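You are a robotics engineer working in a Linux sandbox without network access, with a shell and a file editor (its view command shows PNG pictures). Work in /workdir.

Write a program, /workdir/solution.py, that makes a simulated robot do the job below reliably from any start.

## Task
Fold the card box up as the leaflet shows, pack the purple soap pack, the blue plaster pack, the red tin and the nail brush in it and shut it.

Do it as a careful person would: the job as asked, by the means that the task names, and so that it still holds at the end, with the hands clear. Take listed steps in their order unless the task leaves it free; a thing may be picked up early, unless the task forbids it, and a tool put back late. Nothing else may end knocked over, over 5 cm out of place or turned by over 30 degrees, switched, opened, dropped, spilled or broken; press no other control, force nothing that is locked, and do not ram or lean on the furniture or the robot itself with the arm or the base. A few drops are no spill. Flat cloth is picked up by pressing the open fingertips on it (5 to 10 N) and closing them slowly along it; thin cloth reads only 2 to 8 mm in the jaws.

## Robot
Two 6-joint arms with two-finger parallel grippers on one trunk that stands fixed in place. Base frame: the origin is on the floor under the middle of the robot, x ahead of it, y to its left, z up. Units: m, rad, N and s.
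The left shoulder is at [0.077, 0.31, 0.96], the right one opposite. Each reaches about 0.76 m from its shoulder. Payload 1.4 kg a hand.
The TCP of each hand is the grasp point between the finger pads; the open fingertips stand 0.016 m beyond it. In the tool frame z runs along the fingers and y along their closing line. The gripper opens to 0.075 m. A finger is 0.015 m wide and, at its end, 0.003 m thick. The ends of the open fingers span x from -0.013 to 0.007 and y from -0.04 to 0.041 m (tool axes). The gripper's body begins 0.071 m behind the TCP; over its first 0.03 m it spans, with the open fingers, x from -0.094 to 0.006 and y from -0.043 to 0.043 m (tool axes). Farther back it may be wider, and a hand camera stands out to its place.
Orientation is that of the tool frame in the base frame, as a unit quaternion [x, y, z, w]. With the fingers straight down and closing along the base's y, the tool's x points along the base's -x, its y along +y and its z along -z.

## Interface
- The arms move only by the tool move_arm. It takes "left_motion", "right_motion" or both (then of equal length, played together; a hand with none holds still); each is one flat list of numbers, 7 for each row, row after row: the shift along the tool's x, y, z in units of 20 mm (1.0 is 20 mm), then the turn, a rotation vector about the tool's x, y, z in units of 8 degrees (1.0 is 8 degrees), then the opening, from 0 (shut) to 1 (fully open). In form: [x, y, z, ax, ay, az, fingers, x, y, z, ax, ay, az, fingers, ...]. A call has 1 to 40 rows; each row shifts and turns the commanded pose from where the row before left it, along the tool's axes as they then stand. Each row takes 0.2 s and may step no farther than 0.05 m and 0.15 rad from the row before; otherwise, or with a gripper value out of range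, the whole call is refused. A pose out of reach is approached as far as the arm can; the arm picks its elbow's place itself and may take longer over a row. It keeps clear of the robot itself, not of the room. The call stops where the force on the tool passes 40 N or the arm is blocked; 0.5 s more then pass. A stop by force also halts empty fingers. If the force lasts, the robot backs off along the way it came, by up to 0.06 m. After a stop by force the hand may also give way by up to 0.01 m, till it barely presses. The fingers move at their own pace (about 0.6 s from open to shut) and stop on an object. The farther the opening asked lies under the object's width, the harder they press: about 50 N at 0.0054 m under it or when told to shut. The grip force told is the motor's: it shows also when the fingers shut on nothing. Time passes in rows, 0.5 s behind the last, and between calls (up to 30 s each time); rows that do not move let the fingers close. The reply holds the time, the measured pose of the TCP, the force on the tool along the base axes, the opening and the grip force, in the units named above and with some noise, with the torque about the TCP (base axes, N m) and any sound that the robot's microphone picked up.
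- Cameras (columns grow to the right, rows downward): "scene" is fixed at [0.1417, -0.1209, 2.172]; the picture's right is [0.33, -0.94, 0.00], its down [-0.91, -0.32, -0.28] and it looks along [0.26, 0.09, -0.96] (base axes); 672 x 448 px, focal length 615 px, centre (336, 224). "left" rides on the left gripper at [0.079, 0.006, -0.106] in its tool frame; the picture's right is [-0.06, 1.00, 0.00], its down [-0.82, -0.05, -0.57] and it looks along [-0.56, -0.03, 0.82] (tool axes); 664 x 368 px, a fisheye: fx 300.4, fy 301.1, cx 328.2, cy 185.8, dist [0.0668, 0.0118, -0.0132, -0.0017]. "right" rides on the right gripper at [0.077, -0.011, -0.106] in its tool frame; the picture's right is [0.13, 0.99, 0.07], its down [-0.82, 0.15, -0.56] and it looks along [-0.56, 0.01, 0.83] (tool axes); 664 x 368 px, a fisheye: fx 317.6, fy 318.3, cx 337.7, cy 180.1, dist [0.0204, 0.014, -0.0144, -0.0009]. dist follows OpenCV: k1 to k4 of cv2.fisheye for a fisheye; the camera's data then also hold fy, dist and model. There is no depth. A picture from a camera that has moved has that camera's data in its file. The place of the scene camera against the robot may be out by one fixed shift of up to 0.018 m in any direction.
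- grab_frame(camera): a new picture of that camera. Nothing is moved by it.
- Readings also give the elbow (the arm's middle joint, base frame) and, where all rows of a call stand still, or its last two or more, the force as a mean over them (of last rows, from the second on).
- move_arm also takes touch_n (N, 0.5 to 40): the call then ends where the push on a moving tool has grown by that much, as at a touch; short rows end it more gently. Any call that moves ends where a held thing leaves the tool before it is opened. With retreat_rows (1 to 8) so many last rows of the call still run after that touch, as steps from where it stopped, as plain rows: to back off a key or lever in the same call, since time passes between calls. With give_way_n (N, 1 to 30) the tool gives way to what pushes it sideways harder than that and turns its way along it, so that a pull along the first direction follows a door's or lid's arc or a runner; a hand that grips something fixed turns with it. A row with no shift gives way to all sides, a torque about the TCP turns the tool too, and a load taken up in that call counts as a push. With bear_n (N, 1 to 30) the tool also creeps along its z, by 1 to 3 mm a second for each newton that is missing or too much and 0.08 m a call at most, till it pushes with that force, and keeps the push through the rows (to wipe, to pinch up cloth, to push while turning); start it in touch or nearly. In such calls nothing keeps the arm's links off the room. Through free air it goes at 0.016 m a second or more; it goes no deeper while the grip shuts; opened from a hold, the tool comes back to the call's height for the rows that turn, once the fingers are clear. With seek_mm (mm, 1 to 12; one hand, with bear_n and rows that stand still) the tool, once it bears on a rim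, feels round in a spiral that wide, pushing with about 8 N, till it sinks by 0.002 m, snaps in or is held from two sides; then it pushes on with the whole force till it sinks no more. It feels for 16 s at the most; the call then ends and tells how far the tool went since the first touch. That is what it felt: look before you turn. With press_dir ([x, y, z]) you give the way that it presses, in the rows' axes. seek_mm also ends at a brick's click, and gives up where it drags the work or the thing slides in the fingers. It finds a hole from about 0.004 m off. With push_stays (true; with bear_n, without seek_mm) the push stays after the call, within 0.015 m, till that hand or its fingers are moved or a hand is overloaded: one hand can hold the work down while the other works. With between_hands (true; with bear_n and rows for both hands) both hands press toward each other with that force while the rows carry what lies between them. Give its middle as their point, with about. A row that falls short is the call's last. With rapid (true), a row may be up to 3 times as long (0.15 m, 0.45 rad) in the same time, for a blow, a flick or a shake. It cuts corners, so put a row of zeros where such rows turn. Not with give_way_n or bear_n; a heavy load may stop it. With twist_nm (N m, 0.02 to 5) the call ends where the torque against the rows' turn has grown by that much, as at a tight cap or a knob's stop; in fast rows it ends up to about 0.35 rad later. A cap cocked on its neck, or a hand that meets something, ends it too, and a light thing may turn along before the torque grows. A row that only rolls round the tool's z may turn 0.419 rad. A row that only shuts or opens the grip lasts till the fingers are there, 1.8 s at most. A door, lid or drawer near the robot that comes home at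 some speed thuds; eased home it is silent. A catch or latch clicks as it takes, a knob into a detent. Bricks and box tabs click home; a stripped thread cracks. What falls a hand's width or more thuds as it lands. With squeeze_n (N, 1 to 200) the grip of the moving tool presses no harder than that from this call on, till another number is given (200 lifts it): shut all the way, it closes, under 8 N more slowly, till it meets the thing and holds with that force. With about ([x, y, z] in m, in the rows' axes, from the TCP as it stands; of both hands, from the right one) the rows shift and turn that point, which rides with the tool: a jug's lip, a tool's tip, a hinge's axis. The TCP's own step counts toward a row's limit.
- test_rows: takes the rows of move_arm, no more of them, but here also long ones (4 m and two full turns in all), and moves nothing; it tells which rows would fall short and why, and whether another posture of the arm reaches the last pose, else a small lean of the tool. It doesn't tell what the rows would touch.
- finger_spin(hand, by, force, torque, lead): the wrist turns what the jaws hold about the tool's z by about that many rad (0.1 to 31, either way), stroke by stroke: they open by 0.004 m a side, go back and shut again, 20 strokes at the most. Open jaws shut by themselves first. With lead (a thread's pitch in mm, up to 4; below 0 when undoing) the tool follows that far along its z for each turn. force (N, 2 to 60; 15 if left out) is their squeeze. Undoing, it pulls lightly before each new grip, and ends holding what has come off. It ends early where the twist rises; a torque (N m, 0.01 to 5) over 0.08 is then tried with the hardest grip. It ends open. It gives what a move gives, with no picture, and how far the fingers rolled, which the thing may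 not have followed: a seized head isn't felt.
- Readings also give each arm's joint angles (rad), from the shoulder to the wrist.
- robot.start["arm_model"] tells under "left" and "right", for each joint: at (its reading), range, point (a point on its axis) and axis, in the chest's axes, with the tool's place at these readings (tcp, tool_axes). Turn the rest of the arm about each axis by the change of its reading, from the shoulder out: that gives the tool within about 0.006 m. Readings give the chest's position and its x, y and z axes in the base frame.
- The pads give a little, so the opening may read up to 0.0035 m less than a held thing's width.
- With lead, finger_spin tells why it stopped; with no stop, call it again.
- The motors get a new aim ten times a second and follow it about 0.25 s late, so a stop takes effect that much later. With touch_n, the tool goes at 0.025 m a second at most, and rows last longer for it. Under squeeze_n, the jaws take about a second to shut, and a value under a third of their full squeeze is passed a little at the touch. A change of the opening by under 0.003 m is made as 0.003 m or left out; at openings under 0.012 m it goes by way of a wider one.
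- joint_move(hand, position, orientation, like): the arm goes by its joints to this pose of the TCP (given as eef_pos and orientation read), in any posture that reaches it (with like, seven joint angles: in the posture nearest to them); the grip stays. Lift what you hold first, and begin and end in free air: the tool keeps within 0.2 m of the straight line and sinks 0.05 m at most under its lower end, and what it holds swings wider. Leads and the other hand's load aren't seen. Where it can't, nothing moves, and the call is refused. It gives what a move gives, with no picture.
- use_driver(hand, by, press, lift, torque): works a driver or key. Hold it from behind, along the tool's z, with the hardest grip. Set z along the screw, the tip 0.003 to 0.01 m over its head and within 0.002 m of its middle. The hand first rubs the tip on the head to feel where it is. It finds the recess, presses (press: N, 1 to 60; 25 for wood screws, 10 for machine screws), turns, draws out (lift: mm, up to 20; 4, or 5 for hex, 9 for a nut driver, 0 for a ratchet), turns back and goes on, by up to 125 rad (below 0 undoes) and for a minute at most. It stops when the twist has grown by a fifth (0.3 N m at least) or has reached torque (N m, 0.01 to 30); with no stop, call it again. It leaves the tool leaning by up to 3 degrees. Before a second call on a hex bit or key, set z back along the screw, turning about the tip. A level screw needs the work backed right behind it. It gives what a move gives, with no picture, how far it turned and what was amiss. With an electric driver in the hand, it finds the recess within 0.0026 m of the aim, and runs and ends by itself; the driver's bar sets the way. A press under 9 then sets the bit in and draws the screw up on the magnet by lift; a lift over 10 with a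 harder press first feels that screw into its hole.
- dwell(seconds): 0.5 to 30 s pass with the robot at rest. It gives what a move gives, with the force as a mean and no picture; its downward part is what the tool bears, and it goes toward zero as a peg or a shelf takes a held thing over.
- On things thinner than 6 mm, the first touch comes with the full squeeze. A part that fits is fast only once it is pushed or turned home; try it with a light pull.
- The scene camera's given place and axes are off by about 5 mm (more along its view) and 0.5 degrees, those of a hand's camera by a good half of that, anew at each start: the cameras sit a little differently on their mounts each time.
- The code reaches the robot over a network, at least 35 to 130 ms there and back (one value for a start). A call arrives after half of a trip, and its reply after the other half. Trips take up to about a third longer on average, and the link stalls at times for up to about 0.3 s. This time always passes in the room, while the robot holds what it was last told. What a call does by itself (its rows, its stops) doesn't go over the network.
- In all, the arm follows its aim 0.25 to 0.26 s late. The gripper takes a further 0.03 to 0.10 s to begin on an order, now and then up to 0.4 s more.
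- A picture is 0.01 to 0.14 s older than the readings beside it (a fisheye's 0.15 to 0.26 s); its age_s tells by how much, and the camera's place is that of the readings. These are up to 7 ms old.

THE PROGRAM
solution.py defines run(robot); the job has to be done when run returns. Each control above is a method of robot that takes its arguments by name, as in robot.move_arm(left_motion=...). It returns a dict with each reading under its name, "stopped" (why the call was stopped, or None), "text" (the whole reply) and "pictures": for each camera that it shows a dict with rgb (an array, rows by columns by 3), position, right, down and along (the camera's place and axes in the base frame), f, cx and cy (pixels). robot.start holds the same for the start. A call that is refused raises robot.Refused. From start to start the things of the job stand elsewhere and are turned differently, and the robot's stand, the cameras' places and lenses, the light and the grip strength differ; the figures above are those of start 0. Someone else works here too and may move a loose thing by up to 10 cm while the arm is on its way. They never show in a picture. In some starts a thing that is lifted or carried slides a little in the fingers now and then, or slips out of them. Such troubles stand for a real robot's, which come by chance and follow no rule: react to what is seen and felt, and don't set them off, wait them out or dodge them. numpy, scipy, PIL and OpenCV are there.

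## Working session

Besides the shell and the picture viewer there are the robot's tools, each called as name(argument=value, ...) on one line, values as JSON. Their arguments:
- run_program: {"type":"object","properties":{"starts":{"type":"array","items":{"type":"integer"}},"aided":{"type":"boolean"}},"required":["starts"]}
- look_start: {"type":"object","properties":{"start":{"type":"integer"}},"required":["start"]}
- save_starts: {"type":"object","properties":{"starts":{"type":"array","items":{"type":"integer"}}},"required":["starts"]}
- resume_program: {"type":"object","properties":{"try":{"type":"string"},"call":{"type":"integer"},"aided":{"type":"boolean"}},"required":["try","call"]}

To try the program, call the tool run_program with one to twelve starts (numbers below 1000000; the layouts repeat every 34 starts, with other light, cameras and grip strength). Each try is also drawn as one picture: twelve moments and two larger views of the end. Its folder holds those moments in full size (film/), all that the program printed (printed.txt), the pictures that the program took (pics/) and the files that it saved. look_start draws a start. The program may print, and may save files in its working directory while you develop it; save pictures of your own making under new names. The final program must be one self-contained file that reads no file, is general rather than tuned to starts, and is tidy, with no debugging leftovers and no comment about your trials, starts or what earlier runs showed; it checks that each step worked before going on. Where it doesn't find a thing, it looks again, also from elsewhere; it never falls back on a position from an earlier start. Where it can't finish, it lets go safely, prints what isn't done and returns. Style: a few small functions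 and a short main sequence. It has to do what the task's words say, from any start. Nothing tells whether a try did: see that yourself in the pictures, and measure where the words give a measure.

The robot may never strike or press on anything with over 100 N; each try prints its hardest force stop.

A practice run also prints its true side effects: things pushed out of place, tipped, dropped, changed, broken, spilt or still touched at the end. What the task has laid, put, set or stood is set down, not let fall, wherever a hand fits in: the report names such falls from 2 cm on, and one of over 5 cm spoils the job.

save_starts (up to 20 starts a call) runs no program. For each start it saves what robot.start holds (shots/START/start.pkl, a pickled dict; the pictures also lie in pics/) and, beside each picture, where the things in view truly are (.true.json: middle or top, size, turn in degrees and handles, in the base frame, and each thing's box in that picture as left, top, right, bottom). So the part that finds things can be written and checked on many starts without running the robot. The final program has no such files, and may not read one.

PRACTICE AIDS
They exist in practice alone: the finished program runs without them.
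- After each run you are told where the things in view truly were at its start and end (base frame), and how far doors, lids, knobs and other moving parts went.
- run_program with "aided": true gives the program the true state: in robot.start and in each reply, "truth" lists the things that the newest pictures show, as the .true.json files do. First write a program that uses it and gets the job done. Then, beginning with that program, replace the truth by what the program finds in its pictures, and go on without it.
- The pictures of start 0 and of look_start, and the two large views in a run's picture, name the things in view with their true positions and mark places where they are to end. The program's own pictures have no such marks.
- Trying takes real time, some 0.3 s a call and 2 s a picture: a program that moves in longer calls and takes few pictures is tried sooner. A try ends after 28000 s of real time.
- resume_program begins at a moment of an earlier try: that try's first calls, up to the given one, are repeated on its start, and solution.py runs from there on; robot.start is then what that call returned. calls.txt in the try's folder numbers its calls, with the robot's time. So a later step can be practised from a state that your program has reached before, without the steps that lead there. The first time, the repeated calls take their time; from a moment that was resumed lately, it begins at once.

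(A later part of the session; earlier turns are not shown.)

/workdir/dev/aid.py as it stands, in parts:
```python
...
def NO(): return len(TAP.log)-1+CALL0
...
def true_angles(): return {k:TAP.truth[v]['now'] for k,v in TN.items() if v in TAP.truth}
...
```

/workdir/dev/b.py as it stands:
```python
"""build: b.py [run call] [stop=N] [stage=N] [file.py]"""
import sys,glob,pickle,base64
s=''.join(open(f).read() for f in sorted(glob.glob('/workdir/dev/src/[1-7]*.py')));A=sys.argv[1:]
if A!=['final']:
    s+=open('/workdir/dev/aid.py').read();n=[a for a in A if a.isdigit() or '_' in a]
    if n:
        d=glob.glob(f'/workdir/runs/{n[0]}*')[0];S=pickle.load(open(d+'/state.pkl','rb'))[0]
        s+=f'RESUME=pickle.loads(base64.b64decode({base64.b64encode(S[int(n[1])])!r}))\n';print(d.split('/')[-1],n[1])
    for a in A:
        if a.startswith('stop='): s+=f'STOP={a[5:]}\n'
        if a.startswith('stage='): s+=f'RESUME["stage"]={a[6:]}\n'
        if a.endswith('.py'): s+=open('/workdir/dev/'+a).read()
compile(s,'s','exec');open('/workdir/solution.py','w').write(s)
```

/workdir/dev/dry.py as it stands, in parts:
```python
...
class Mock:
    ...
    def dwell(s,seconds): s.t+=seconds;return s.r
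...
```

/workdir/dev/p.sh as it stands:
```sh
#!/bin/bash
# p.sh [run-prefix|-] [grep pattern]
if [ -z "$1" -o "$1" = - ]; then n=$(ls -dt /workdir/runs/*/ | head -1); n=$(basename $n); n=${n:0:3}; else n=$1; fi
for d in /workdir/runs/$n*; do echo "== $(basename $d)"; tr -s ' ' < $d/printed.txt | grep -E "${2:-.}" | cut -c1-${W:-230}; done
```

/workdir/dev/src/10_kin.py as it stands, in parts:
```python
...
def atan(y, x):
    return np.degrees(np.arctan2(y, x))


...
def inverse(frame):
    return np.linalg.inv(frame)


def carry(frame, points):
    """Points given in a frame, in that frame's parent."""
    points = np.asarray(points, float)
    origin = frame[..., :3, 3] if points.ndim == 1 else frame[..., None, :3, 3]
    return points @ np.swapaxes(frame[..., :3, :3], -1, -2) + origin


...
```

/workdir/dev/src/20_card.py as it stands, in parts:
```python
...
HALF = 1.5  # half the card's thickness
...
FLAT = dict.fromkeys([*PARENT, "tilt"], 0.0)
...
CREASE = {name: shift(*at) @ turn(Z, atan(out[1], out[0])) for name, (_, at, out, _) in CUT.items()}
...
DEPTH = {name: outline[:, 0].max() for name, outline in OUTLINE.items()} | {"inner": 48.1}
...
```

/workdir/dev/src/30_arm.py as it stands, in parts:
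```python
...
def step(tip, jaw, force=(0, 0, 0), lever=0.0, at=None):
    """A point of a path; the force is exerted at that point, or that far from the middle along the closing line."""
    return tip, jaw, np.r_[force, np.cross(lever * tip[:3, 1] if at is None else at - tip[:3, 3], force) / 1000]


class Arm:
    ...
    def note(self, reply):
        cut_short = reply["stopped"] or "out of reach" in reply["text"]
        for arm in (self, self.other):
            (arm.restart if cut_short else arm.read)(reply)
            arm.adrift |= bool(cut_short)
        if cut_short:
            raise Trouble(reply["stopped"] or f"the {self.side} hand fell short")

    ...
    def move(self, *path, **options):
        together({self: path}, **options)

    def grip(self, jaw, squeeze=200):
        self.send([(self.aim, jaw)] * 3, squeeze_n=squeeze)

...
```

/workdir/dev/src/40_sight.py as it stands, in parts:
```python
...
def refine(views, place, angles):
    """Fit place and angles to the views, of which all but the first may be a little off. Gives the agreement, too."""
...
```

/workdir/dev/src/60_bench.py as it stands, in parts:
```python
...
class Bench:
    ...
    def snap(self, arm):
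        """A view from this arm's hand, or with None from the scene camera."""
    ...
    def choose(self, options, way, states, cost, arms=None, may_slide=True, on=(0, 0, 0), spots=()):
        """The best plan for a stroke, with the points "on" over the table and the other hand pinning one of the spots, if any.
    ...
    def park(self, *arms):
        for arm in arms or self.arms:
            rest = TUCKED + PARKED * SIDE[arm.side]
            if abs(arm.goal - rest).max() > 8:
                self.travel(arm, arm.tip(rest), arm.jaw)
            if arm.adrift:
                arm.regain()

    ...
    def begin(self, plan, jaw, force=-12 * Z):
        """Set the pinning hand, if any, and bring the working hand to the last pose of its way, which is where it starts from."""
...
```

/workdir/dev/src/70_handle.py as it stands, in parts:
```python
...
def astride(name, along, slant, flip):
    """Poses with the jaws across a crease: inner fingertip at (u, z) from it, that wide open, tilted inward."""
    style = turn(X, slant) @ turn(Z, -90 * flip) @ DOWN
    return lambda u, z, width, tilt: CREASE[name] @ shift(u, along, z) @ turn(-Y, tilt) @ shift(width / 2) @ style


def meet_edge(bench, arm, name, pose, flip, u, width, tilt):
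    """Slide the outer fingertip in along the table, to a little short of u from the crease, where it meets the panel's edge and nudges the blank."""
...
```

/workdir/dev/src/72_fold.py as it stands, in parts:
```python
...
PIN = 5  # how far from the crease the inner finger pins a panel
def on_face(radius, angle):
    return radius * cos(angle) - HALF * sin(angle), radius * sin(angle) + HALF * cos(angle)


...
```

run_program(starts=[84,70,73], aided=true)

```text
start 84: the program ran to its end; ended at 1047 s after 432 calls; force stops 0; side effects: none; picture: runs/074_start84/film.png
truly, at the start (base frame, m): card box middle [0.412, -0.129, 0.742], turned 1.0 degrees; purple soap pack middle [0.484, 0.269, 0.752], turned 66.0 degrees; card box inside top [0.412, -0.127, 0.744], turned 1.0 degrees; blue plaster pack middle [0.373, -0.433, 0.751], turned 164.0 degrees; red tin middle [0.651, 0.323, 0.751], turned -70.0 degrees; nail brush middle [0.553, -0.408, 0.752], turned 9.0 degrees; card box wall top middle [0.414, -0.265, 0.742], turned to -0.0 degrees (shut 90.0, open 0.0); card box inner wall middle [0.414, -0.294, 0.742], turned to -0.0 degrees (shut 90.0, open 0.0); card box front wall middle [0.413, -0.236, 0.742], turned to -0.0 degrees (shut 90.0, open 0.0); card box left front ear middle [0.291, -0.238, 0.742], turned to -0.0 degrees (shut 90.0, open 0.0); card box left side middle [0.29, -0.131, 0.742], turned to 0.0 degrees (shut 90.0, open 0.0); card box right front ear middle [0.535, -0.235, 0.742], turned to -0.0 degrees (shut 90.0, open 0.0); card box right side middle [0.534, -0.128, 0.742], turned to 0.0 degrees (shut 90.0, open 0.0); card box back wall middle [0.411, -0.022, 0.742], turned to -0.0 degrees (shut 90.0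, open 0.0); card box left back ear middle [0.289, -0.024, 0.742], turned to 0.0 degrees (shut 90.0, open 0.0); card box lid flap middle [0.408, 0.178, 0.742], turned to 0.0 degrees (shut 90.0, open 0.0)
truly, at the end (base frame, m): card box middle [0.434, -0.083, 0.743], turned 4.0 degrees; purple soap pack middle [0.505, 0.445, 0.752], turned 1.0 degrees; card box inside top [0.434, -0.082, 0.744], turned 4.0 degrees; blue plaster pack middle [0.373, -0.433, 0.751], turned 164.0 degrees; red tin middle [0.651, 0.323, 0.751], turned -70.0 degrees; nail brush middle [0.553, -0.408, 0.752], turned 9.0 degrees; card box left front ear middle [0.337, -0.197, 0.768], turned to -13.7 degrees (shut 90.0, open 0.0); card box lid flap middle [0.411, 0.223, 0.743], turned to 0.2 degrees (shut 90.0, open 0.0); card box inner wall middle [0.446, -0.247, 0.743], turned to -0.0 degrees (shut 90.0, open 0.0); card box wall top middle [0.444, -0.219, 0.743], turned to -0.1 degrees (shut 90.0, open 0.0); card box front wall middle [0.442, -0.19, 0.743], turned to 0.1 degrees (shut 90.0, open 0.0); card box left lid wing middle [0.312, 0.121, 0.756], turned to 42.9 degrees (shut 90.0, open 0.0); card box lid middle [0.418, 0.125, 0.743], turned to -0.2 degrees (shut 90.0, open 0.0)
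truly, parts that move: card box wall top turns from 90 (shut) to 0 (open) degrees: -0 at the start, -0.1 to -0 on the way, -0.1 at the end; card box inner wall turns from 90 (shut) to 0 (open) degrees: -0 at the start, -0 to -0 on the way, -0 at the end; card box front wall turns from 90 (shut) to 0 (open) degrees: -0 at the start, -0 to 0.7 on the way, 0.1 at the end; card box left front ear turns from 90 (shut) to 0 (open) degrees: -0 at the start, -28.7 to 0.4 on the way, -13.7 at the end; card box left side turns from 90 (shut) to 0 (open) degrees: 0 at the start, 0 to 147 on the way, 87.4 at the end; card box right front ear turns from 90 (shut) to 0 (open) degrees: -0 at the start, -7 to 0.5 on the way, -0.9 at the end; card box right side turns from 90 (shut) to 0 (open) degrees: 0 at the start, 0 to 139.5 on the way, 82.6 at the end; card box back wall turns from 90 (shut) to 0 (open) degrees: -0 at the start, -0.1 to 2.9 on the way, 0.2 at the end

start 70: the program ran to its end; ended at 107 s after 53 calls; force stops 0; side effects: none; picture: runs/074_start70/film.png
truly, at the start (base frame, m): card box middle [0.353, -0.051, 0.744], turned -2.0 degrees; purple soap pack middle [0.386, 0.379, 0.753], turned 88.0 degrees; card box inside top [0.353, -0.049, 0.745], turned -2.0 degrees; blue plaster pack middle [0.477, -0.371, 0.752], turned -101.0 degrees; red tin middle [0.262, -0.422, 0.752], turned -72.0 degrees; nail brush middle [0.521, 0.413, 0.753], turned -154.0 degrees; card box inner wall middle [0.345, -0.215, 0.744], turned to -0.0 degrees (shut 90.0, open 0.0); card box wall top middle [0.347, -0.187, 0.744], turned to -0.0 degrees (shut 90.0, open 0.0); card box front wall middle [0.348, -0.158, 0.744], turned to -0.0 degrees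 (shut 90.0, open 0.0); card box lid middle [0.362, 0.158, 0.744], turned to 0.0 degrees (shut 90.0, open 0.0); card box back wall middle [0.357, 0.056, 0.744], turned to -0.0 degrees (shut 90.0, open 0.0); card box left front ear middle [0.226, -0.153, 0.744], turned to -0.0 degrees (shut 90.0, open 0.0); card box left lid wing middle [0.25, 0.166, 0.744], turned to 0.0 degrees (shut 90.0, open 0.0); card box right front ear middle [0.47, -0.164, 0.744], turned to -0.0 degrees (shut 90.0, open 0.0); card box left back ear middle [0.235, 0.061, 0.744], turned to 0.0 degrees (shut 90.0, open 0.0); card box lid flap middle [0.366, 0.256, 0.744], turned to 0.0 degrees (shut 90.0, open 0.0)
truly, at the end (base frame, m): card box middle [0.353, -0.051, 0.744], turned -2.0 degrees; purple soap pack middle [0.386, 0.379, 0.753], turned 88.0 degrees; card box inside top [0.353, -0.049, 0.745], turned -2.0 degrees; blue plaster pack middle [0.477, -0.371, 0.752], turned -101.0 degrees; red tin middle [0.262, -0.422, 0.752], turned -72.0 degrees; nail brush middle [0.521, 0.413, 0.753], turned -154.0 degrees; card box lid flap middle [0.366, 0.256, 0.744], turned to 0.0 degrees (shut 90.0, open 0.0); card box inner wall middle [0.345, -0.215, 0.744], turned to -0.0 degrees (shut 90.0, open 0.0); card box wall top middle [0.347, -0.187, 0.744], turned to -0.0 degrees (shut 90.0, open 0.0); card box left lid wing middle [0.25, 0.166, 0.744], turned to 0.0 degrees (shut 90.0, open 0.0); card box front wall middle [0.348, -0.158, 0.744], turned to -0.0 degrees (shut 90.0, open 0.0); card box lid middle [0.362, 0.158, 0.744], turned to 0.0 degrees (shut 90.0, open 0.0); card box left front ear middle [0.226, -0.153, 0.744], turned to -0.0 degrees (shut 90.0, open 0.0); card box right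 front ear middle [0.47, -0.164, 0.744], turned to -0.0 degrees (shut 90.0, open 0.0)
truly, parts that move: card box inner wall turns from 90 (shut) to 0 (open) degrees: -0 at the start, -0 to -0 on the way, -0 at the end; card box wall top turns from 90 (shut) to 0 (open) degrees: -0 at the start, -0 to -0 on the way, -0 at the end; card box front wall turns from 90 (shut) to 0 (open) degrees: -0 at the start, -0 to -0 on the way, -0 at the end; card box lid turns from 90 (shut) to 0 (open) degrees: 0 at the start, 0 to 0 on the way, 0 at the end; card box back wall turns from 90 (shut) to 0 (open) degrees: -0 at the start, -0 to -0 on the way, -0 at the end; card box left front ear turns from 90 (shut) to 0 (open) degrees: -0 at the start, -0 to -0 on the way, -0 at the end; card box left lid wing turns from 90 (shut) to 0 (open) degrees: 0 at the start, 0 to 0 on the way, 0 at the end; card box right front ear turns from 90 (shut) to 0 (open) degrees: -0 at the start, -0 to -0 on the way, -0 at the end

start 73: the program ran to its end; ended at 1120 s after 535 calls; force stops 0; side effects: none; picture: runs/074_start73/film.png
truly, at the start (base frame, m): card box middle [0.464, 0.107, 0.75], turned 160.0 degrees; purple soap pack middle [0.395, -0.317, 0.76], turned -148.0 degrees; card box inside top [0.463, 0.106, 0.751], turned 160.0 degrees; blue plaster pack middle [0.342, 0.362, 0.759], turned -127.0 degrees; red tin middle [0.346, 0.526, 0.759], turned 152.0 degrees; nail brush middle [0.583, -0.413, 0.759], turned -1.0 degrees; card box right lid wing middle [0.287, -0.055, 0.75], turned to 0.0 degrees (shut 90.0, open 0.0); card box right front ear middle [0.385, 0.25, 0.75], turned to -0.0 degrees (shut 90.0, open 0.0); card box lid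 middle [0.393, -0.09, 0.75], turned to 0.0 degrees (shut 90.0, open 0.0); card box right side middle [0.349, 0.149, 0.75], turned to 0.0 degrees (shut 90.0, open 0.0); card box lid flap middle [0.36, -0.181, 0.75], turned to 0.0 degrees (shut 90.0, open 0.0); card box right back ear middle [0.313, 0.048, 0.75], turned to 0.0 degrees (shut 90.0, open 0.0); card box back wall middle [0.427, 0.006, 0.75], turned to -0.0 degrees (shut 90.0, open 0.0); card box front wall middle [0.5, 0.208, 0.75], turned to -0.0 degrees (shut 90.0, open 0.0); card box wall top middle [0.51, 0.235, 0.75], turned to -0.0 degrees (shut 90.0, open 0.0); card box left lid wing middle [0.497, -0.13, 0.75], turned to 0.0 degrees (shut 90.0, open 0.0)
truly, at the end (base frame, m): card box middle [0.44, 0.093, 0.75], turned 169.0 degrees; purple soap pack middle [0.377, -0.448, 0.76], turned 179.0 degrees; card box inside top [0.44, 0.091, 0.751], turned 169.0 degrees; blue plaster pack middle [0.447, 0.509, 0.759], turned 179.0 degrees; red tin middle [0.346, 0.526, 0.759], turned 152.0 degrees; nail brush middle [0.583, -0.413, 0.759], turned -1.0 degrees; card box right front ear middle [0.34, 0.221, 0.75], turned to 0.0 degrees (shut 90.0, open 0.0); card box inner wall middle [0.471, 0.254, 0.75], turned to 0.0 degrees (shut 90.0, open 0.0); card box wall top middle [0.466, 0.227, 0.75], turned to 0.0 degrees (shut 90.0, open 0.0); card box lid flap middle [0.382, -0.209, 0.75], turned to 0.0 degrees (shut 90.0, open 0.0); card box front wall middle [0.46, 0.198, 0.75], turned to -0.0 degrees (shut 90.0, open 0.0); card box right side middle [0.32, 0.116, 0.75], turned to 0.0 degrees (shut 90.0, open 0.0); card box left front ear middle [0.559, 0.18, 0.775], turned to -0.9 degrees (shut 90.0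, open 0.0)
truly, parts that move: card box right lid wing turns from 90 (shut) to 0 (open) degrees: 0 at the start, 0 to 0 on the way, 0 at the end; card box right front ear turns from 90 (shut) to 0 (open) degrees: -0 at the start, -0 to -0 on the way, 0 at the end; card box lid turns from 90 (shut) to 0 (open) degrees: 0 at the start, 0 to 0.1 on the way, 0 at the end; card box right side turns from 90 (shut) to 0 (open) degrees: 0 at the start, 0 to 0 on the way, 0 at the end; card box lid flap turns from 90 (shut) to 0 (open) degrees: 0 at the start, 0 to 0 on the way, 0 at the end; card box right back ear turns from 90 (shut) to 0 (open) degrees: 0 at the start, 0 to 0 on the way, 0 at the end; card box back wall turns from 90 (shut) to 0 (open) degrees: -0 at the start, -0.5 to 0.1 on the way, -0 at the end; card box front wall turns from 90 (shut) to 0 (open) degrees: -0 at the start, -0 to 0.6 on the way, -0 at the end
```

```bash
cd /workdir; W=150 dev/p.sh - 'STAGE|END|CRASH|^fold|BAD|>>'
```

```text
== 074_start70
 >> #47 left hand out of reach, approached as far as the arm can: row 36 (row 36: the arm would meet the robot's body; short by 0.004 m and 0.07 rad)
 >> #49 left hand out of reach, approached as far as the arm can: row 1 (row 1: the arm would meet the robot's body; short by 0.01 m and 0.017 rad)
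END t107 #53 box=353,-51/-2
== 074_start73
STAGE 1 crack s- t180 #92 box=464,107/160
 look #161 moved -5,-5/0 z750.8 BAD err -4,-6/-0.2 0s
fold ('side', -1): the fingers lost the card's edge
 look #200 moved 16,-2/3 z750.4 e++~15 BAD err 1,-2/-0.4 e++=15(0) 3s
STAGE 1 crack s- t369 #200 box=380,92/180
fold ('side', -1): the fingers lost the card's edge
 look #221 moved 12,-3/2 z749.9 e++~15 BAD err -1,-2/0.1 e++=15(0) 3s
STAGE 1 crack s- t420 #221 box=364,96/-179
fold ('side', -1): the fingers lost the card's edge
 look #244 moved 11,-4/2 z749.1 s+~84 e+-~105 BAD err -1,-2/0.2 s+=84(0) e+-=105(0) 3s
STAGE 1 crack s- t472 #244 box=341,99/-177
fold ('side', -1): the fingers lost the card's edge
 look #265 moved 6,-1/1 z749.3 s+~89 w+~96 e++~88 e+-~98 BAD err -1,-2/-0.2 s+=89(0) w+=96(0) e++=88(0) e+-=98(0) 4s
STAGE 1 crack s- t514 #265 box=326,100/-175
STAGE 2 bend s- t571 #286 box=322,99/-175 s-=32
STAGE 3 tip_over s+ t607 #302 box=327,103/-175 fr=1 s-=83 e-+=-1 e--=-1
 look #336 moved -7,0/-0 z750.2 BAD err -6,-2/-0.2 0s
fold ('side', 1): no hand gets there
STAGE 3 tip_over s+ t716 #350 box=442,92/169 s-=83 e-+=-1 e--=-1
fold ('side', 1): no hand gets there
STAGE 3 tip_over s+ t815 #396 box=441,93/169 s-=83 e-+=-1 e--=-1
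fold ('side', 1): no hand gets there
STAGE 3 tip_over s+ t916 #442 box=442,93/169 s-=83 e-+=-1 e--=-1
 look #461 moved -7,0/-0 z750.3 BAD err -6,-2/-0.4 0s
fold ('side', 1): no hand gets there
STAGE 3 tip_over s+ t1018 #489 box=441,93/169 s-=83 e-+=-1 e--=-1
 look #508 moved -7,0/-0 z750.4 BAD err -7,-2/-0.2 0s
fold ('side', 1): no hand gets there
STAGE 3 tip_over s+ t1119 #535 box=440,93/169 s-=83 e-+=-1 e--=-1
END t1119 #535 box=440,93/169 s-=83 e-+=-1 e--=-1
== 074_start84
STAGE 1 crack s+ t182 #93 box=412,-129/1
fold ('side', 1): the fingers lost the card's edge
 look #184 moved -7,-1/-2 z746.2 e-+~124 BAD err 1,2/0.6 e-+=124(0) 3s
STAGE 1 crack s+ t337 #184 box=380,-89/-7
fold ('side', 1): the fingers lost the card's edge
 look #205 moved -4,-1/-2 z745.7 s+~7 e-+~122 e--~36 BAD err 1,2/0.6 e-+=122(0) e--=36(0) 3s
STAGE 1 crack s+ t385 #205 box=369,-89/-9 s+=6
STAGE 2 bend s+ t450 #228 box=366,-87/-9 s+=33
STAGE 3 tip_over s- t486 #244 box=372,-84/-10 s+=83 e++=-1 e+-=-1
STAGE 4 flatten s- 148 t607 #286 box=438,-62/10 s+=83 e++=1 e+-=-1 s-=48 w-=43 e-+=1
 look #317 moved 3,-2/1 z745.3 s-~87 BAD err 0,-1/0.5 e-+=0(-14) e--=0(-14) 1s
STAGE 6 fold_ear e++ 150 t693 #317 box=441,-62/11 s+=83 e++=1 e+-=-1 s-=88 w-=43 e-+=-14 e--=-14
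STAGE 6 fold_ear e++ 150 t764 #340 box=440,-66/10 s+=83 e++=1 e+-=-1 s-=88 w-=43 e-+=-14 e--=-14
STAGE 6 fold_ear e++ 150 t834 #363 box=440,-71/9 s+=83 e++=1 e+-=-1 s-=88 w-=43 e-+=-14 e--=-14
STAGE 6 fold_ear e++ 150 t905 #386 box=439,-76/7 s+=83 e++=1 e+-=-1 s-=87 w-=43 e-+=-14 e--=-14
STAGE 6 fold_ear e++ 150 t976 #409 box=435,-79/6 s+=83 e++=1 e+-=-1 s-=87 w-=43 e-+=-14 e--=-14
STAGE 6 fold_ear e++ 150 t1047 #432 box=434,-83/4 s+=83 e++=1 e+-=-1 s-=87 w-=43 e-+=-14 e--=-14
END t1047 #432 box=434,-83/4 s+=83 e++=1 e+-=-1 s-=87 w-=43 e-+=-14 e--=-14
```

```bash
cd /workdir; W=130 dev/p.sh 074_start73 | awk '/chose crack/,/lost|STAGE/' | grep -v 'look\|withdraw' | head -64;  W=130 dev/p.sh 074_start84 | awk '/chose crack/,/lost|STAGE/' | grep -v 'look\|withdraw' | head -28; dev/p.sh 074_start70
```

```text
 chose crack l 40 -1 62 sc14 106s
 meet_edge #187 |l -134,-39,11 e4,1,-5 F1,-1,6 w47.3
 meet_edge #188 |l -134,-39,5 e3,1,3 F0,0,-3 w47.3
 meet_edge #189 box=392,89/178 |l -117,-39,0 e1,1,-2 F1,0,-2 w47.3
 crack #190 |l -122,-39,-4 e3,1,-5 F0,-1,-11 w47.3
 grip #191 box=391,89/178 |l -122,-40,-5 e2,0,-5 F0,-1,-11 w45.1
 crack #192 s-=4 |l -121,-39,-3 e3,1,-5 F-1,0,-13 w45.1
 crack #193 box=385,94/179 s-=0 |l -90,-44,-4 e18,-4,-30 F0,-1,-10 w0.0
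fold ('side', -1): the fingers lost the card's edge
 chose crack l 0 -1 62 sc14 0s
 meet_edge #207 |l -136,1,13 e1,1,-3 F0,-1,2 w46.8
 meet_edge #208 |l -136,0,2 e1,0,0 F0,0,-3 w46.5
 meet_edge #209 box=375,92/-180 |l -119,-1,1 e-1,-1,-1 F2,0,-1 w46.8
 crack #210 |l -125,0,-2 e0,0,-2 F0,0,-13 w46.5
 grip #211 |l -124,-1,-2 e0,-1,-2 F0,0,-13 w44.5
 crack #212 s-=4 |l -124,0,0 e0,0,-2 F-1,1,-16 w44.5
 crack #213 box=369,96/-179 s-=0 |l -94,-5,-1 e14,-5,-26 F5,-2,-7 w0.0
fold ('side', -1): the fingers lost the card's edge
 chose crack l 0 -1 62 sc14 0s
 meet_edge #228 |l -135,1,14 e2,1,-2 F0,0,0 w46.5
 meet_edge #229 |l -136,0,1 e2,0,-1 F0,0,-3 w46.5
 meet_edge #230 box=363,95/-179 |l -122,-1,2 e-4,-1,0 F2,0,-3 w46.8
 insist #231 box=361,95/-178 |l -120,-1,2 e-3,-1,0 F3,0,-2 w46.8
 insist #232 box=352,94/-178 |l -111,-1,3 e6,-1,1 F2,0,-1 w46.8
 crack #233 |l -125,-1,0 e0,-1,-1 F0,0,-14 w46.5
 grip #234 box=351,94/-178 |l -124,-1,0 e0,-1,-1 F0,0,-13 w44.5
 crack #235 s-=4 |l -124,0,1 e0,0,-1 F-1,1,-15 w44.5
 crack #236 box=345,100/-177 s-=0 |l -95,-7,0 e13,-7,-25 F3,-2,-7 w0.0
fold ('side', -1): the fingers lost the card's edge
 chose crack l 0 1 62 sc14 0s
 meet_edge #250 |l -137,-1,13 e1,-1,-3 F0,0,2 w46.5
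 meet_edge #251 |l -137,1,1 e1,1,-1 F0,0,-2 w46.5
 meet_edge #252 |l -126,1,2 e-8,1,0 F2,0,1 w46.8
 insist #253 box=339,98/-176 |l -121,1,2 e-3,1,0 F3,0,1 w46.8
 insist #254 box=333,97/-176 |l -115,2,3 e3,2,1 F3,0,0 w46.8
 crack #255 box=331,97/-176 |l -123,1,-1 e2,1,-1 F-1,0,-13 w46.5
 grip #256 box=330,97/-176 |l -123,1,-1 e1,1,-1 F-1,0,-13 w44.5
 crack #257 s-=4 |l -122,1,1 e2,1,-1 F-1,0,-10 w44.5
 crack #258 box=329,100/-175 s-=0 |l -98,-1,2 e10,-1,-23 F3,-2,-6 w0.0
fold ('side', -1): the fingers lost the card's edge
 chose crack l 0 1 62 sc14 0s
 meet_edge #271 |l -137,-2,14 e1,-2,-2 F0,0,2 w47.3
 meet_edge #272 |l -137,0,1 e1,0,-1 F0,0,-3 w47.3
 meet_edge #273 |l -125,-1,2 e-8,-1,0 F2,1,2 w47.6
 insist #274 box=323,99/-175 |l -119,1,2 e-2,1,1 F3,0,1 w47.6
 crack #275 box=322,99/-175 |l -124,1,-1 e0,1,-1 F0,0,-11 w47.3
 grip #276 |l -124,2,0 e0,2,-1 F0,0,-11 w45.6
 crack #277 s-=4 |l -123,1,1 e1,1,-1 F-1,0,-9 w45.6
 crack #278 s-=64 |l -106,4,22 e2,4,-3 F0,-1,-12 w45.4
 crack #280 s-=34 |l -118,3,14 e1,3,-2 F-1,-1,-10 w45.4
 release #281 s-=32 |l -93,-2,56 e-1,-2,-3 F2,0,2 w58.0
STAGE 2 bend s- t571 #286 box=322,99/-175 s-=32
 chose crack r -40 1 62 sc14 49s
 meet_edge #170 |r 134,-40,10 e-3,0,-6 F0,-1,4 w47.1
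 meet_edge #171 |r 137,-39,4 e-1,1,3 F0,0,-4 w46.8
 meet_edge #172 box=388,-86/-5 |r 118,-42,1 e0,-2,-1 F-1,1,-3 w47.1
 crack #173 |r 125,-42,-1 e1,-2,-2 F0,1,-15 w47.1
 grip #174 |r 126,-42,0 e2,-2,-1 F0,0,-14 w43.2
 crack #175 s+=4 |r 125,-42,1 e1,-2,-2 F1,1,-15 w43.2
 crack #176 box=381,-88/-6 s+=0 |r 98,-49,2 e-10,-9,-23 F-2,0,-9 w0.0
fold ('side', 1): the fingers lost the card's edge
 chose crack r -40 1 62 sc14 0s
 meet_edge #191 |r 135,-40,14 e-2,0,-2 F0,0,1 w47.3
 meet_edge #192 |r 138,-39,3 e1,1,1 F0,0,-4 w47.3
 meet_edge #193 box=376,-88/-7 |r 118,-42,1 e0,-2,-1 F-1,0,-2 w47.3
 crack #194 |r 126,-42,0 e2,-2,0 F0,1,-15 w47.1
 grip #195 box=376,-87/-7 |r 126,-41,0 e2,-1,0 F0,1,-15 w45.5
 crack #196 s+=4 |r 127,-42,2 e2,-2,0 F1,1,-17 w45.5
 crack #197 box=373,-88/-8 s+=6 |r 96,-48,2 e-12,-8,-23 F-2,-1,-9 w0.0
fold ('side', 1): the fingers lost the card's edge
 chose crack r -40 1 62 sc11 0s
 meet_edge #212 |r 133,-39,13 e-2,1,-3 F0,-1,2 w49.7
 meet_edge #213 |r 135,-39,4 e0,1,2 F0,0,-3 w49.4
 meet_edge #214 box=367,-88/-9 |r 117,-41,1 e2,-1,-1 F-1,0,-2 w49.7
 insist #215 box=366,-88/-9 |r 116,-42,1 e1,-2,-1 F-2,0,-2 w49.7
 crack #216 box=364,-87/-9 |r 124,-41,0 e0,-1,0 F0,0,-13 w46.8
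 grip #217 s+=7 |r 124,-42,0 e0,-2,-1 F0,0,-12 w44.2
 crack #218 s+=10 |r 124,-42,3 e0,-2,0 F1,1,-16 w44.2
 crack #219 box=364,-87/-10 s+=71 |r 106,-42,26 e-1,-2,0 F3,1,-15 w44.5
 crack #221 box=366,-87/-9 s+=39 |r 121,-41,17 e2,-1,1 F2,1,-13 w42.1
== 074_start70
 find_flat #1 box=353,-51/-2 soap=386,379,753/88 plas=477,-371,752/-101 tin=262,-422,752/-72 nail=521,413,753/-154 |l -103,358,262 e0,-2,-1 F0,1,1 w75.0
 >> #47 left hand out of reach, approached as far as the arm can: row 36 (row 36: the arm would meet the robot's body; short by 0.004 m and 0.07 rad)
 withdraw #48 |l -144,-98,208 e0,-1,0 F0,0,0 w75.0
 >> #49 left hand out of reach, approached as far as the arm can: row 1 (row 1: the arm would meet the robot's body; short by 0.01 m and 0.017 rad)
 withdraw #49 |l -144,-98,208 e0,0,0 F0,0,0 w75.0
 withdraw #50 |r -6,-417,248 e0,0,0 F0,0,0 w75.0
The box is not folded, packed or shut: the left hand fell short
END t107 #53 box=353,-51/-2
 
```

```bash
cd /workdir/dev; cat > e1.py <<'E'
QUIET+=('meet_edge','insist','grip','trial','crack')
_state=state
def state(full=False): return _state(full) if full else f'#{NO()}'
def trial(bench,arm,name,pose,flip,N,sq,sq2,PIN=5):
    span=DEPTH[name]-PIN;o=f'N{N} sq{sq},{sq2} pin{PIN}:'
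    def at(tilt,width,jaw,force):
        return step(bench.place@pose(*on_face(PIN,tilt+3),width,tilt),jaw,-force*Z,-flip*width*(.5 if tilt>-1 else .25))
    def show():
        T=inverse(bench.place@CREASE[name])@arm.pose;i,u=carry(T,np.outer((-.5,.5),flip*Y))
        return f" [{true_angles()[name]:.1f} t{atan(u[2]-i[2],u[0]-i[0]):.1f} w{arm.width:.1f} g{arm.reply[arm.side+'_grasp_force']:.0f}]"
    meet_edge(bench,arm,name,pose,flip,DEPTH[name],span+2,-8)
    arm.move(at(-3,span,span+2,N),pace=2)
    arm.grip(0,sq);o+=show()
    for t in (1,7,11,15):
        arm.move(at(t,arm.width,0,N),pace=3);o+=show()
        if t==1 and sq2: arm.grip(0,sq2);o+=show()
        if arm.width<30: break
    else:
        arm.note(bench.robot.dwell(seconds=3));o+=show()
    arm.move(at(-3,span,0,12),pace=6)
    arm.move(step(bench.place@pose(PIN,12,span,-3),span+5),squeeze_n=200)
    arm.move(step(bench.place@pose(30,1,span,5),span+5,-4*Z),pace=8)
    arm.move(step(bench.place@pose(0,70,50,0),50));print(o);bench.robot.dwell(seconds=.5);bench.place=refine([bench.snap(arm)],bench.place,FLAT)[1]
def crack(bench,name):
    bench.angles=dict(FLAT)
    def way(along,flip,tilt):
        pose=astride(name,along,0,flip)
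        return [pose(DEPTH[name]+14,-HALF,-48,-8),pose(3,6,42,tilt),pose(0,70,50,0)]
    for flip in (-1,):
        plan=bench.choose(product((0,),(flip,),(15,)),way,[{name:0}]*2,lambda along,flip,tilt:abs(along)/80,on=carry(CREASE[name],70*X))
        arm,(along,flip,tilt)=plan.arm,plan.option;pose=astride(name,along,0,flip);bench.begin(plan,50)
        for a in ((13,5,0),(13,5,10),(13,8,0),(13,12,0),(9,5,0),(13,8,0,2),(18,5,14)): trial(bench,arm,name,pose,flip,*a)
        bench.park()
    raise Done
E
python3 b.py 074_start73 200 e1.py
```

```text
074_start73 200
```

resume_program(try="074_start73", call=200, aided=true)

```text
start 73: the program ran to its end; ended at 573 s after 110 calls; force stops 0; side effects: none; picture: runs/075_start73/film.png
truly, at the start (base frame, m): card box middle [0.464, 0.107, 0.75], turned 160.0 degrees; purple soap pack middle [0.395, -0.317, 0.76], turned -148.0 degrees; card box inside top [0.463, 0.106, 0.751], turned 160.0 degrees; blue plaster pack middle [0.342, 0.362, 0.759], turned -127.0 degrees; red tin middle [0.346, 0.526, 0.759], turned 152.0 degrees; nail brush middle [0.583, -0.413, 0.759], turned -1.0 degrees; card box right lid wing middle [0.287, -0.055, 0.75], turned to 0.0 degrees (shut 90.0, open 0.0); card box right front ear middle [0.385, 0.25, 0.75], turned to -0.0 degrees (shut 90.0, open 0.0); card box lid middle [0.393, -0.09, 0.75], turned to 0.0 degrees (shut 90.0, open 0.0); card box right side middle [0.349, 0.149, 0.75], turned to 0.0 degrees (shut 90.0, open 0.0); card box lid flap middle [0.36, -0.181, 0.75], turned to 0.0 degrees (shut 90.0, open 0.0); card box right back ear middle [0.313, 0.048, 0.75], turned to 0.0 degrees (shut 90.0, open 0.0); card box back wall middle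 [0.427, 0.006, 0.75], turned to -0.0 degrees (shut 90.0, open 0.0); card box front wall middle [0.5, 0.208, 0.75], turned to -0.0 degrees (shut 90.0, open 0.0); card box wall top middle [0.51, 0.235, 0.75], turned to -0.0 degrees (shut 90.0, open 0.0); card box left lid wing middle [0.497, -0.13, 0.75], turned to 0.0 degrees (shut 90.0, open 0.0)
truly, at the end (base frame, m): card box middle [0.383, 0.095, 0.75], turned -175.0 degrees; purple soap pack middle [0.377, -0.448, 0.76], turned 179.0 degrees; card box inside top [0.383, 0.093, 0.751], turned -175.0 degrees; blue plaster pack middle [0.447, 0.509, 0.759], turned 179.0 degrees; red tin middle [0.346, 0.526, 0.759], turned 152.0 degrees; nail brush middle [0.583, -0.413, 0.759], turned -1.0 degrees; card box inner wall middle [0.369, 0.259, 0.75], turned to 0.0 degrees (shut 90.0, open 0.0); card box wall top middle [0.371, 0.231, 0.75], turned to 0.0 degrees (shut 90.0, open 0.0); card box front wall middle [0.374, 0.202, 0.75], turned to 0.0 degrees (shut 90.0, open 0.0); card box right front ear middle [0.252, 0.192, 0.75], turned to 0.0 degrees (shut 90.0, open 0.0); card box lid flap middle [0.41, -0.211, 0.75], turned to 0.0 degrees (shut 90.0, open 0.0); card box left front ear middle [0.495, 0.213, 0.752], turned to 0.0 degrees (shut 90.0, open 0.0); card box right lid wing middle [0.29, -0.126, 0.75], turned to 0.0 degrees (shut 90.0, open 0.0)
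truly, parts that move: card box right lid wing turns from 90 (shut) to 0 (open) degrees: 0 at the start, 0 to 0 on the way, 0 at the end; card box right front ear turns from 90 (shut) to 0 (open) degrees: -0 at the start, -0 to -0 on the way, 0 at the end; card box lid turns from 90 (shut) to 0 (open) degrees: 0 at the start, 0 to 0 on the way, -0 at the end; card box right side turns from 90 (shut) to 0 (open) degrees: 0 at the start, 0 to 0 on the way, 0 at the end; card box lid flap turns from 90 (shut) to 0 (open) degrees: 0 at the start, 0 to 0 on the way, 0 at the end; card box right back ear turns from 90 (shut) to 0 (open) degrees: 0 at the start, 0 to 0 on the way, 0 at the end; card box back wall turns from 90 (shut) to 0 (open) degrees: -0 at the start, -0 to -0 on the way, 0 at the end; card box front wall turns from 90 (shut) to 0 (open) degrees: -0 at the start, -0 to -0 on the way, 0 at the end
```

```bash
cd /workdir; dev/p.sh
```

```text
== 075_start73
RESUMED #200 box=380,92/180
STAGE 1 crack s- t370 #200 box=380,92/180
 chose crack l 0 -1 15 sc14 0s
 look #206 moved -1,1/0 z749.7 err 0,-1/-0.3 0s
N13 sq5,0 pin5: [0.3 t-2.6 w44.8 g7] [3.6 t0.9 w44.8 g7] [9.6 t7.0 w44.8 g7] [13.2 t10.7 w44.8 g6] [-0.0 t13.3 w17.1 g0]
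N13 sq5,10 pin5: [-0.0 t-3.4 w44.8 g4] [3.7 t0.4 w44.8 g4] [-0.0 t0.1 w26.9 g3]
N13 sq8,0 pin5: [0.2 t-2.9 w43.4 g5] [4.0 t1.0 w43.4 g6] [9.1 t6.7 w43.4 g6] [-0.0 t8.3 w0.0 g34]
N13 sq12,0 pin5: [-0.0 t-0.5 w0.0 g11] [-0.0 t3.2 w0.0 g11]
N9 sq5,0 pin5: [0.2 t-3.0 w45.1 g3] [3.8 t0.9 w45.1 g3] [0.0 t6.1 w30.8 g0] [-0.0 t9.8 w0.0 g0]
N13 sq8,0 pin2: [0.0 t-3.2 w47.9 g7] [3.6 t0.5 w47.9 g7] [9.4 t6.2 w47.6 g7] [13.2 t10.1 w47.6 g7] [17.0 t14.1 w47.6 g6] [17.0 t14.0 w47.6 g6]
N18 sq5,14 pin5: [2.1 t-2.7 w42.0 g8] [6.2 t1.3 w42.0 g8] [6.2 t1.3 w42.0 g8] [11.7 t6.9 w42.0 g8] [15.9 t11.4 w42.0 g17] [19.6 t14.9 w42.0 g17] [19.7 t15.1 w42.0 g16]
END t573 #310 box=383,95/-175 s-=5
 
```

```bash
cd /workdir/dev; sed -i 's/for t in (1,7,11,15)/for t in (6,12)/; s/span+5,-4\*Z/span+5,-8*Z/; s/for flip in (-1,)/for flip in (-1,1)/; s/for a in ((13,5,0).*): trial/for a in ((20,9,0,3),(20,9,0,2),(20,11,0,3),(24,11,0,2),(16,8,0,1),(20,9,0,3)): trial/' e1.py; sed -i '/^    else:$/,+1d' e1.py; python3 b.py 074_start73 200 e1.py
```

```text
074_start73 200
```

resume_program(try="074_start73", call=200, aided=true)

```text
start 73: the program ran to its end; ended at 702 s after 191 calls; force stops 0; side effects: cw kit left side is still touched; picture: runs/076_start73/film.png
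truly, at the start (base frame, m): card box middle [0.464, 0.107, 0.75], turned 160.0 degrees; purple soap pack middle [0.395, -0.317, 0.76], turned -148.0 degrees; card box inside top [0.463, 0.106, 0.751], turned 160.0 degrees; blue plaster pack middle [0.342, 0.362, 0.759], turned -127.0 degrees; red tin middle [0.346, 0.526, 0.759], turned 152.0 degrees; nail brush middle [0.583, -0.413, 0.759], turned -1.0 degrees; card box right lid wing middle [0.287, -0.055, 0.75], turned to 0.0 degrees (shut 90.0, open 0.0); card box right front ear middle [0.385, 0.25, 0.75], turned to -0.0 degrees (shut 90.0, open 0.0); card box lid middle [0.393, -0.09, 0.75], turned to 0.0 degrees (shut 90.0, open 0.0); card box right side middle [0.349, 0.149, 0.75], turned to 0.0 degrees (shut 90.0, open 0.0); card box lid flap middle [0.36, -0.181, 0.75], turned to 0.0 degrees (shut 90.0, open 0.0); card box right back ear middle [0.313, 0.048, 0.75], turned to 0.0 degrees (shut 90.0, open 0.0); card box back wall middle [0.427, 0.006, 0.75], turned to -0.0 degrees (shut 90.0, open 0.0); card box front wall middle [0.5, 0.208, 0.75], turned to -0.0 degrees (shut 90.0, open 0.0); card box wall top middle [0.51, 0.235, 0.75], turned to -0.0 degrees (shut 90.0, open 0.0); card box left lid wing middle [0.497, -0.13, 0.75], turned to 0.0 degrees (shut 90.0, open 0.0)
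truly, at the end (base frame, m): card box middle [0.132, 0.083, 0.184], turned 20.0 degrees; purple soap pack middle [0.377, -0.448, 0.76], turned 179.0 degrees; card box inside top [0.131, 0.081, 0.183], turned 20.0 degrees; blue plaster pack middle [0.447, 0.509, 0.759], turned 179.0 degrees; red tin middle [0.346, 0.526, 0.759], turned 152.0 degrees; nail brush middle [0.583, -0.413, 0.759], turned -1.0 degrees
truly, parts that move: card box right lid wing turns from 90 (shut) to 0 (open) degrees: 0 at the start, 0 to 0 on the way, 0 at the end; card box right front ear turns from 90 (shut) to 0 (open) degrees: -0 at the start, -0 to -0 on the way, -0 at the end; card box lid turns from 90 (shut) to 0 (open) degrees: 0 at the start, 0 to 0 on the way, 0 at the end; card box right side turns from 90 (shut) to 0 (open) degrees: 0 at the start, 0 to 0 on the way, -0 at the end; card box lid flap turns from 90 (shut) to 0 (open) degrees: 0 at the start, 0 to 0 on the way, -0 at the end; card box right back ear turns from 90 (shut) to 0 (open) degrees: 0 at the start, 0 to 0 on the way, 0 at the end; card box back wall turns from 90 (shut) to 0 (open) degrees: -0 at the start, -0 to -0 on the way, -0 at the end; card box front wall turns from 90 (shut) to 0 (open) degrees: -0 at the start, -0 to 0.1 on the way, -0 at the end
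```

```bash
cd /workdir; dev/p.sh; W=150 dev/p.sh 074_start84 | awk '/STAGE 2/,/#340/' | grep -v '^ look.* err [-0-9,/.]* [0-9]s'
```

```text
== 076_start73
RESUMED #200 box=380,92/180
STAGE 1 crack s- t370 #200 box=380,92/180
 chose crack l 0 -1 15 sc14 0s
 look #206 moved -1,1/0 z749.4 err 0,-1/-0.3 1s
N20 sq9,0 pin3: [0.1 t-2.9 w48.4 g10] [8.4 t5.3 w48.2 g10] [14.1 t10.9 w48.2 g8]
N20 sq9,0 pin2: [0.0 t-2.9 w48.7 g12] [8.6 t5.7 w48.4 g11] [14.6 t11.4 w48.2 g10]
N20 sq11,0 pin3: [0.0 t-2.9 w48.7 g7] [8.7 t5.6 w47.0 g12] [14.7 t11.4 w46.8 g13]
N24 sq11,0 pin2: [0.0 t-3.4 w47.6 g8] [8.1 t4.3 w47.6 g8] [13.7 t10.0 w47.6 g7]
N16 sq8,0 pin1: [0.1 t-3.2 w48.4 g6] [8.3 t5.4 w48.2 g5] [14.3 t11.2 w46.2 g10]
N20 sq9,0 pin3: [0.0 t-3.0 w47.9 g12] [8.7 t5.4 w47.9 g12] [14.5 t11.3 w47.9 g11]
 chose crack l 0 1 15 sc14 0s
 look #300 moved 0,0/0 z747.8 err -1,-3/0.0 0s
N20 sq9,0 pin3: [0.1 t-3.0 w47.9 g12] [8.5 t5.6 w47.9 g12] [14.6 t11.6 w47.9 g11]
N20 sq9,0 pin2: [-0.0 t-2.8 w48.4 g12] [8.6 t5.6 w48.2 g10] [14.0 t11.0 w48.2 g10]
N20 sq11,0 pin3: [-0.0 t-3.0 w49.3 g8] [8.2 t5.0 w49.0 g7] [14.4 t11.3 w47.6 g15]
N24 sq11,0 pin2: [0.0 t-2.8 w48.7 g13] [8.5 t5.4 w48.4 g12] [13.9 t10.6 w48.2 g11]
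N16 sq8,0 pin1: [-0.0 t-2.8 w48.7 g8] [8.5 t5.5 w48.7 g7] [14.2 t11.6 w48.4 g6]
N20 sq9,0 pin3: [0.0 t-3.1 w47.6 g12] [8.5 t5.3 w47.6 g12] [14.0 t10.6 w47.6 g12]
 >> #389 heard: thud
END t702 #391 box=132,83/20t115
 
STAGE 2 bend s+ t450 #228 box=366,-87/-9 s+=33
 chose __init__ r s+ 0 10 -1 sc14 0s
 __init__ #234 |r 126,-1,9 e2,-1,1 F0,0,-3 w61.9
 grip #235 box=376,-85/-11 s+=82 |r 111,-1,31 e-14,-1,23 F2,1,-10 w2.1
 lead #236 box=366,-86/-10 s+=139 e++=-3 e+-=-3 |r 71,-1,22 e-2,-1,2 F2,1,-5 w2.1
 lead #238 box=374,-84/-10 s+=87 e++=-1 e+-=-1 |r 104,3,33 e5,3,2 F0,0,-2 w2.1
 release #239 box=372,-84/-10 s+=83 |r 99,-6,72 e-3,2,-3 F0,0,0 w29.6
STAGE 3 tip_over s- t486 #244 box=372,-84/-10 s+=83 e++=-1 e+-=-1
 SLIDE 363,-84/-11 > 440,-60/10
 chose __init__ l s+ 0 -30 1 sc14 0s
 __init__ #250 |l 98,2,25 e-3,2,-1 F-1,0,2 w38.7
 grip #251 box=376,-86/-9 s+=90 |l 100,2,26 e-1,2,-1 F-1,0,1 w2.1
 lead #252 box=450,-61/11 |l 161,72,25 e0,-1,-1 F0,0,0 w2.1
 release #253 s+=83 |l 99,24,68 e0,0,-1 F0,0,0 w29.9
 chose __init__ r s+ -20 0 1 sc14 pin -117,0,2 27s
 press #264 |l -121,6,10 e-4,6,-3 F2,-2,-2 w1.6
 press #265 |l -122,-1,4 e-5,-1,3 F4,-5,-18 w1.3
 travel #266 box=451,-62/11 |r 80,-21,68 e-4,-1,-2 F0,0,0 w54.6
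 __init__ #271 |r 103,-19,15 e-3,1,-1 F0,-1,2 w54.6
 grip #272 box=454,-62/11 s+=110 |r 95,-18,11 e-11,2,-4 F2,0,-1 w2.1
 lead #274 box=369,-82/4t86 fr=1 ba=2 s+=55 e++=2 s-=80 e-+=-1 |r -88,-24,205 e4,-4,2 F-2,0,1 w2.1
 lead #276 box=420,-73/10t52 ba=1 s+=77 e++=1 s-=52 e-+=1 |r 17,-22,162 e2,-2,-1 F-1,0,-1 w2.1
 lift #277 box=411,-76/11t49 ba=0 s+=79 s-=49 |l -115,-2,78 e0,1,1 F-1,2,2 w1.6
 travel #279 box=410,-76/11t49 |l -45,538,266 e-2,2,6 F1,0,-4 w1.6
 lead #280 box=444,-62/11 s+=111 s-=48 |r 86,-18,12 e-5,2,-3 F1,-1,0 w2.1
 release #281 box=438,-62/10 fr=0 s+=83 |r 70,-22,69 e2,-2,-1 F1,1,-2 w30.4
 travel #282 w-=43 |r -225,-371,266 e0,2,0 F0,0,1 w30.4
STAGE 4 flatten s- 148 t607 #286 box=438,-62/10 s+=83 e++=1 e+-=-1 s-=48 w-=43 e-+=1
 chose flatten r 25 -80 40 0 sc14 pin 0,40,2 0s
 press #292 |l -2,41,13 e-2,1,0 F1,-1,0 w1.6
 press #293 box=438,-63/10 |l -4,42,2 e-4,2,1 F-1,-1,-12 w0.8
 flatten #299 |r -165,-25,16 e-3,0,-1 F0,0,0 w0.0
 flatten #300 s-=134 e-+=0 |r -77,-23,25 e-6,2,3 F3,-1,-2 w0.0
 insist #301 s-=135 e-+=-1 e--=-1 |r -77,-23,25 e-7,2,2 F4,0,-4 w0.0
 insist #302 e-+=-2 e--=-2 |r -77,-23,24 e-6,2,2 F5,0,-5 w0.0
 insist #303 s-=137 e-+=-4 e--=-4 |r -77,-23,24 e-6,2,2 F6,-1,-6 w0.0
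 insist #304 s-=138 e-+=-7 e--=-7 |r -77,-23,23 e-6,2,1 F8,-1,-6 w0.0
 insist #305 s-=140 e-+=-10 e--=-10 |r -76,-23,23 e-5,2,1 F8,-1,-7 w0.0
 insist #306 s-=142 e-+=-15 e--=-15 |r -75,-23,22 e-4,2,0 F9,0,-9 w0.0
 insist #307 e-+=-17 e--=-17 |r -75,-23,22 e-4,2,0 F9,0,-9 w0.0
 insist #308 box=439,-63/11 s-=143 e-+=-18 e--=-18 |r -74,-24,22 e-3,1,0 F10,0,-10 w0.0
 flatten #310 box=441,-62/11 s-=88 e-+=-14 e--=-14 |r -138,-25,84 e1,0,0 F0,0,0 w0.0
 look #317 moved 3,-2/1 z745.3 s-~87 BAD err 0,-1/0.5 e-+=0(-14) e--=0(-14) 1s
STAGE 6 fold_ear e++ 150 t693 #317 box=441,-62/11 s+=83 e++=1 e+-=-1 s-=88 w-=43 e-+=-14 e--=-14
 chose fold_ear r 0 0 225 30 sc14 pin 0,110,2 0s
 press #323 |l -1,111,13 e-1,1,-1 F0,0,0 w1.6
 press #324 box=442,-63/11 |l 1,109,5 e1,-1,3 F1,-2,-13 w0.8
 fold_ear #330 |r 130,118,22 e-1,1,-4 F2,1,-3 w0.0
 fold_ear #331 box=441,-65/11 s+=97 |r 92,79,52 e17,31,21 F0,-5,-1 w0.0
 fold_ear #333 box=441,-66/10 s+=83 e++=2 |r 73,99,79 e3,-4,-2 F-1,0,1 w0.0
 lift #335 box=440,-66/10 e++=1 |l -1,105,75 e0,-1,0 F1,-1,-1 w1.6
```

```bash
cd /workdir; awk '/^def fold_ear/,/^def [a-z_]*\(bench\)|^def roll|^def curl/' runs/051*/solution.py | head -42; grep -i -A4 'CHOSE.*ear' runs/051*/printed.txt | tr -s ' ' | cut -c1-150 | head -30
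```

```text
def fold_ear(bench, name, most=140):
    """Sweep an ear round with the shut fingers, while the other hand pins the blank."""
    _, s, end = name
    rest = bench.angles[name]
    course = np.linspace(rest, most, 9)

    def stroke(heading, follow, toward, lean):
        for angle in course:
            ear = bench.frames({name: angle})[name]
            normal = ear[:3, 2]
            style = turn((-sin(toward), cos(toward), 0), lean) @ turn(Z, 90 * end + heading + follow * s * end * (angle - 90)) @ DOWN
            blade = carry(style, BLADE)
            tip = carry(ear, (40, -s * end * 38, -HALF)) - blade.mean(0) - normal * ((blade - blade.mean(0)) @ normal).max()
            yield shift(*tip) @ style, normal * (angle - max(rest, springs_to(angle))) / 45

    def way(*option):
        tips = [tip for tip, _ in stroke(*option)][::2]
        return tips + [shift(*-14 * bench.frames()[name][:3, 2] * (1, 1, 0) + up * Z) @ tips[0] for up in (0, 45)]

    states = [{name: angle} for angle in course[::2]]
    leans = [(0, 0), *product(range(0, 360, 45), (15, 30))]
    options = [(heading, follow, *lean) for heading, follow, lean in product(range(-90, 91, 30), (0, 0.6), leans)]
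    arm, option = bench.choose(options, way, states, lambda heading, follow, _, lean: abs(heading) / 15 - 3 * follow + lean / 8, fingers=False)
    bench.hold(arm, way(*option), spots_near(bench.frames()[name][:3, 3]), states, -12 * Z)
    bench.travel(arm, bench.place @ way(*option)[-1], 0)
    bench.look(arm)
    path = [step(bench.place @ tip, 0, bench.place[:3, :3] @ force) for tip, force in stroke(*option)]
    arm.move(step(bench.place @ way(*option)[-2], 0))
    arm.move(*path, pace=7)
    arm.move(*(step(tip, 0) for tip, _, _ in path[:4:-1]), step(shift(z=50) @ path[4][0], 0), pace=12)
    bench.let_go(arm)
    bench.look(arm)


ROLL = ("front", "rim", "inner")


def curl(bench):
CHOSE fold_ear left (0, 0.6, 135, 15)
CHOSE hold right (7, 5, 25, 0)
fold_ear #136 |l -128,-113,20 e-4,4,-6 F0,0,0 w0.0
fold_ear #137 ls=71 lfe=162 |l -80,-45,26 e-9,4,-6 F0,0,-1 w0.0
fold_ear #138 lfe=84 |l -65,-100,81 e1,0,-2 F0,0,0 w0.0
--
CHOSE fold_ear right (30, 0, 0, 0)
CHOSE hold left (7, 35, 0, -70)
fold_ear #148 box=453,-85/-13 |r 124,-106,22 e-5,2,-5 F0,-1,2 w0.0
fold_ear #149 box=447,-78/-10 rs=81 rfe=148 |r 80,-46,30 e9,-3,1 F0,1,0 w0.0
fold_ear #150 rfe=76 |r 61,-100,77 e-2,1,-3 F0,-1,2 w0.0
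--
CHOSE fold_ear right (0, 0.6, 0, 0)
CHOSE hold left (13, 5, -25, 0)
fold_ear #160 lfe=83 |r -137,111,16 e-3,-4,-4 F0,0,1 w0.0
fold_ear #161 bw=-1 l=1 lbe=164 |r -89,43,32 e-8,-4,-4 F0,0,1 w0.0
fold_ear #162 l=0 ls=70 lbe=85 |r -77,97,83 e-2,-1,-4 F0,0,3 w0.0
--
CHOSE fold_ear left (0, 0, 135, 30)
CHOSE hold right (2, 20, 25, 0)
fold_ear #171 bw=0 rbe=-8 |l 135,102,21 e-5,-2,-6 F0,1,1 w0.0
fold_ear #172 rs=75 rbe=152 |l 81,43,37 e6,1,2 F1,-1,-1 w0.0
fold_ear #173 rbe=79 |l 73,98,82 e-1,0,-4 F-1,0,1 w0.0
```

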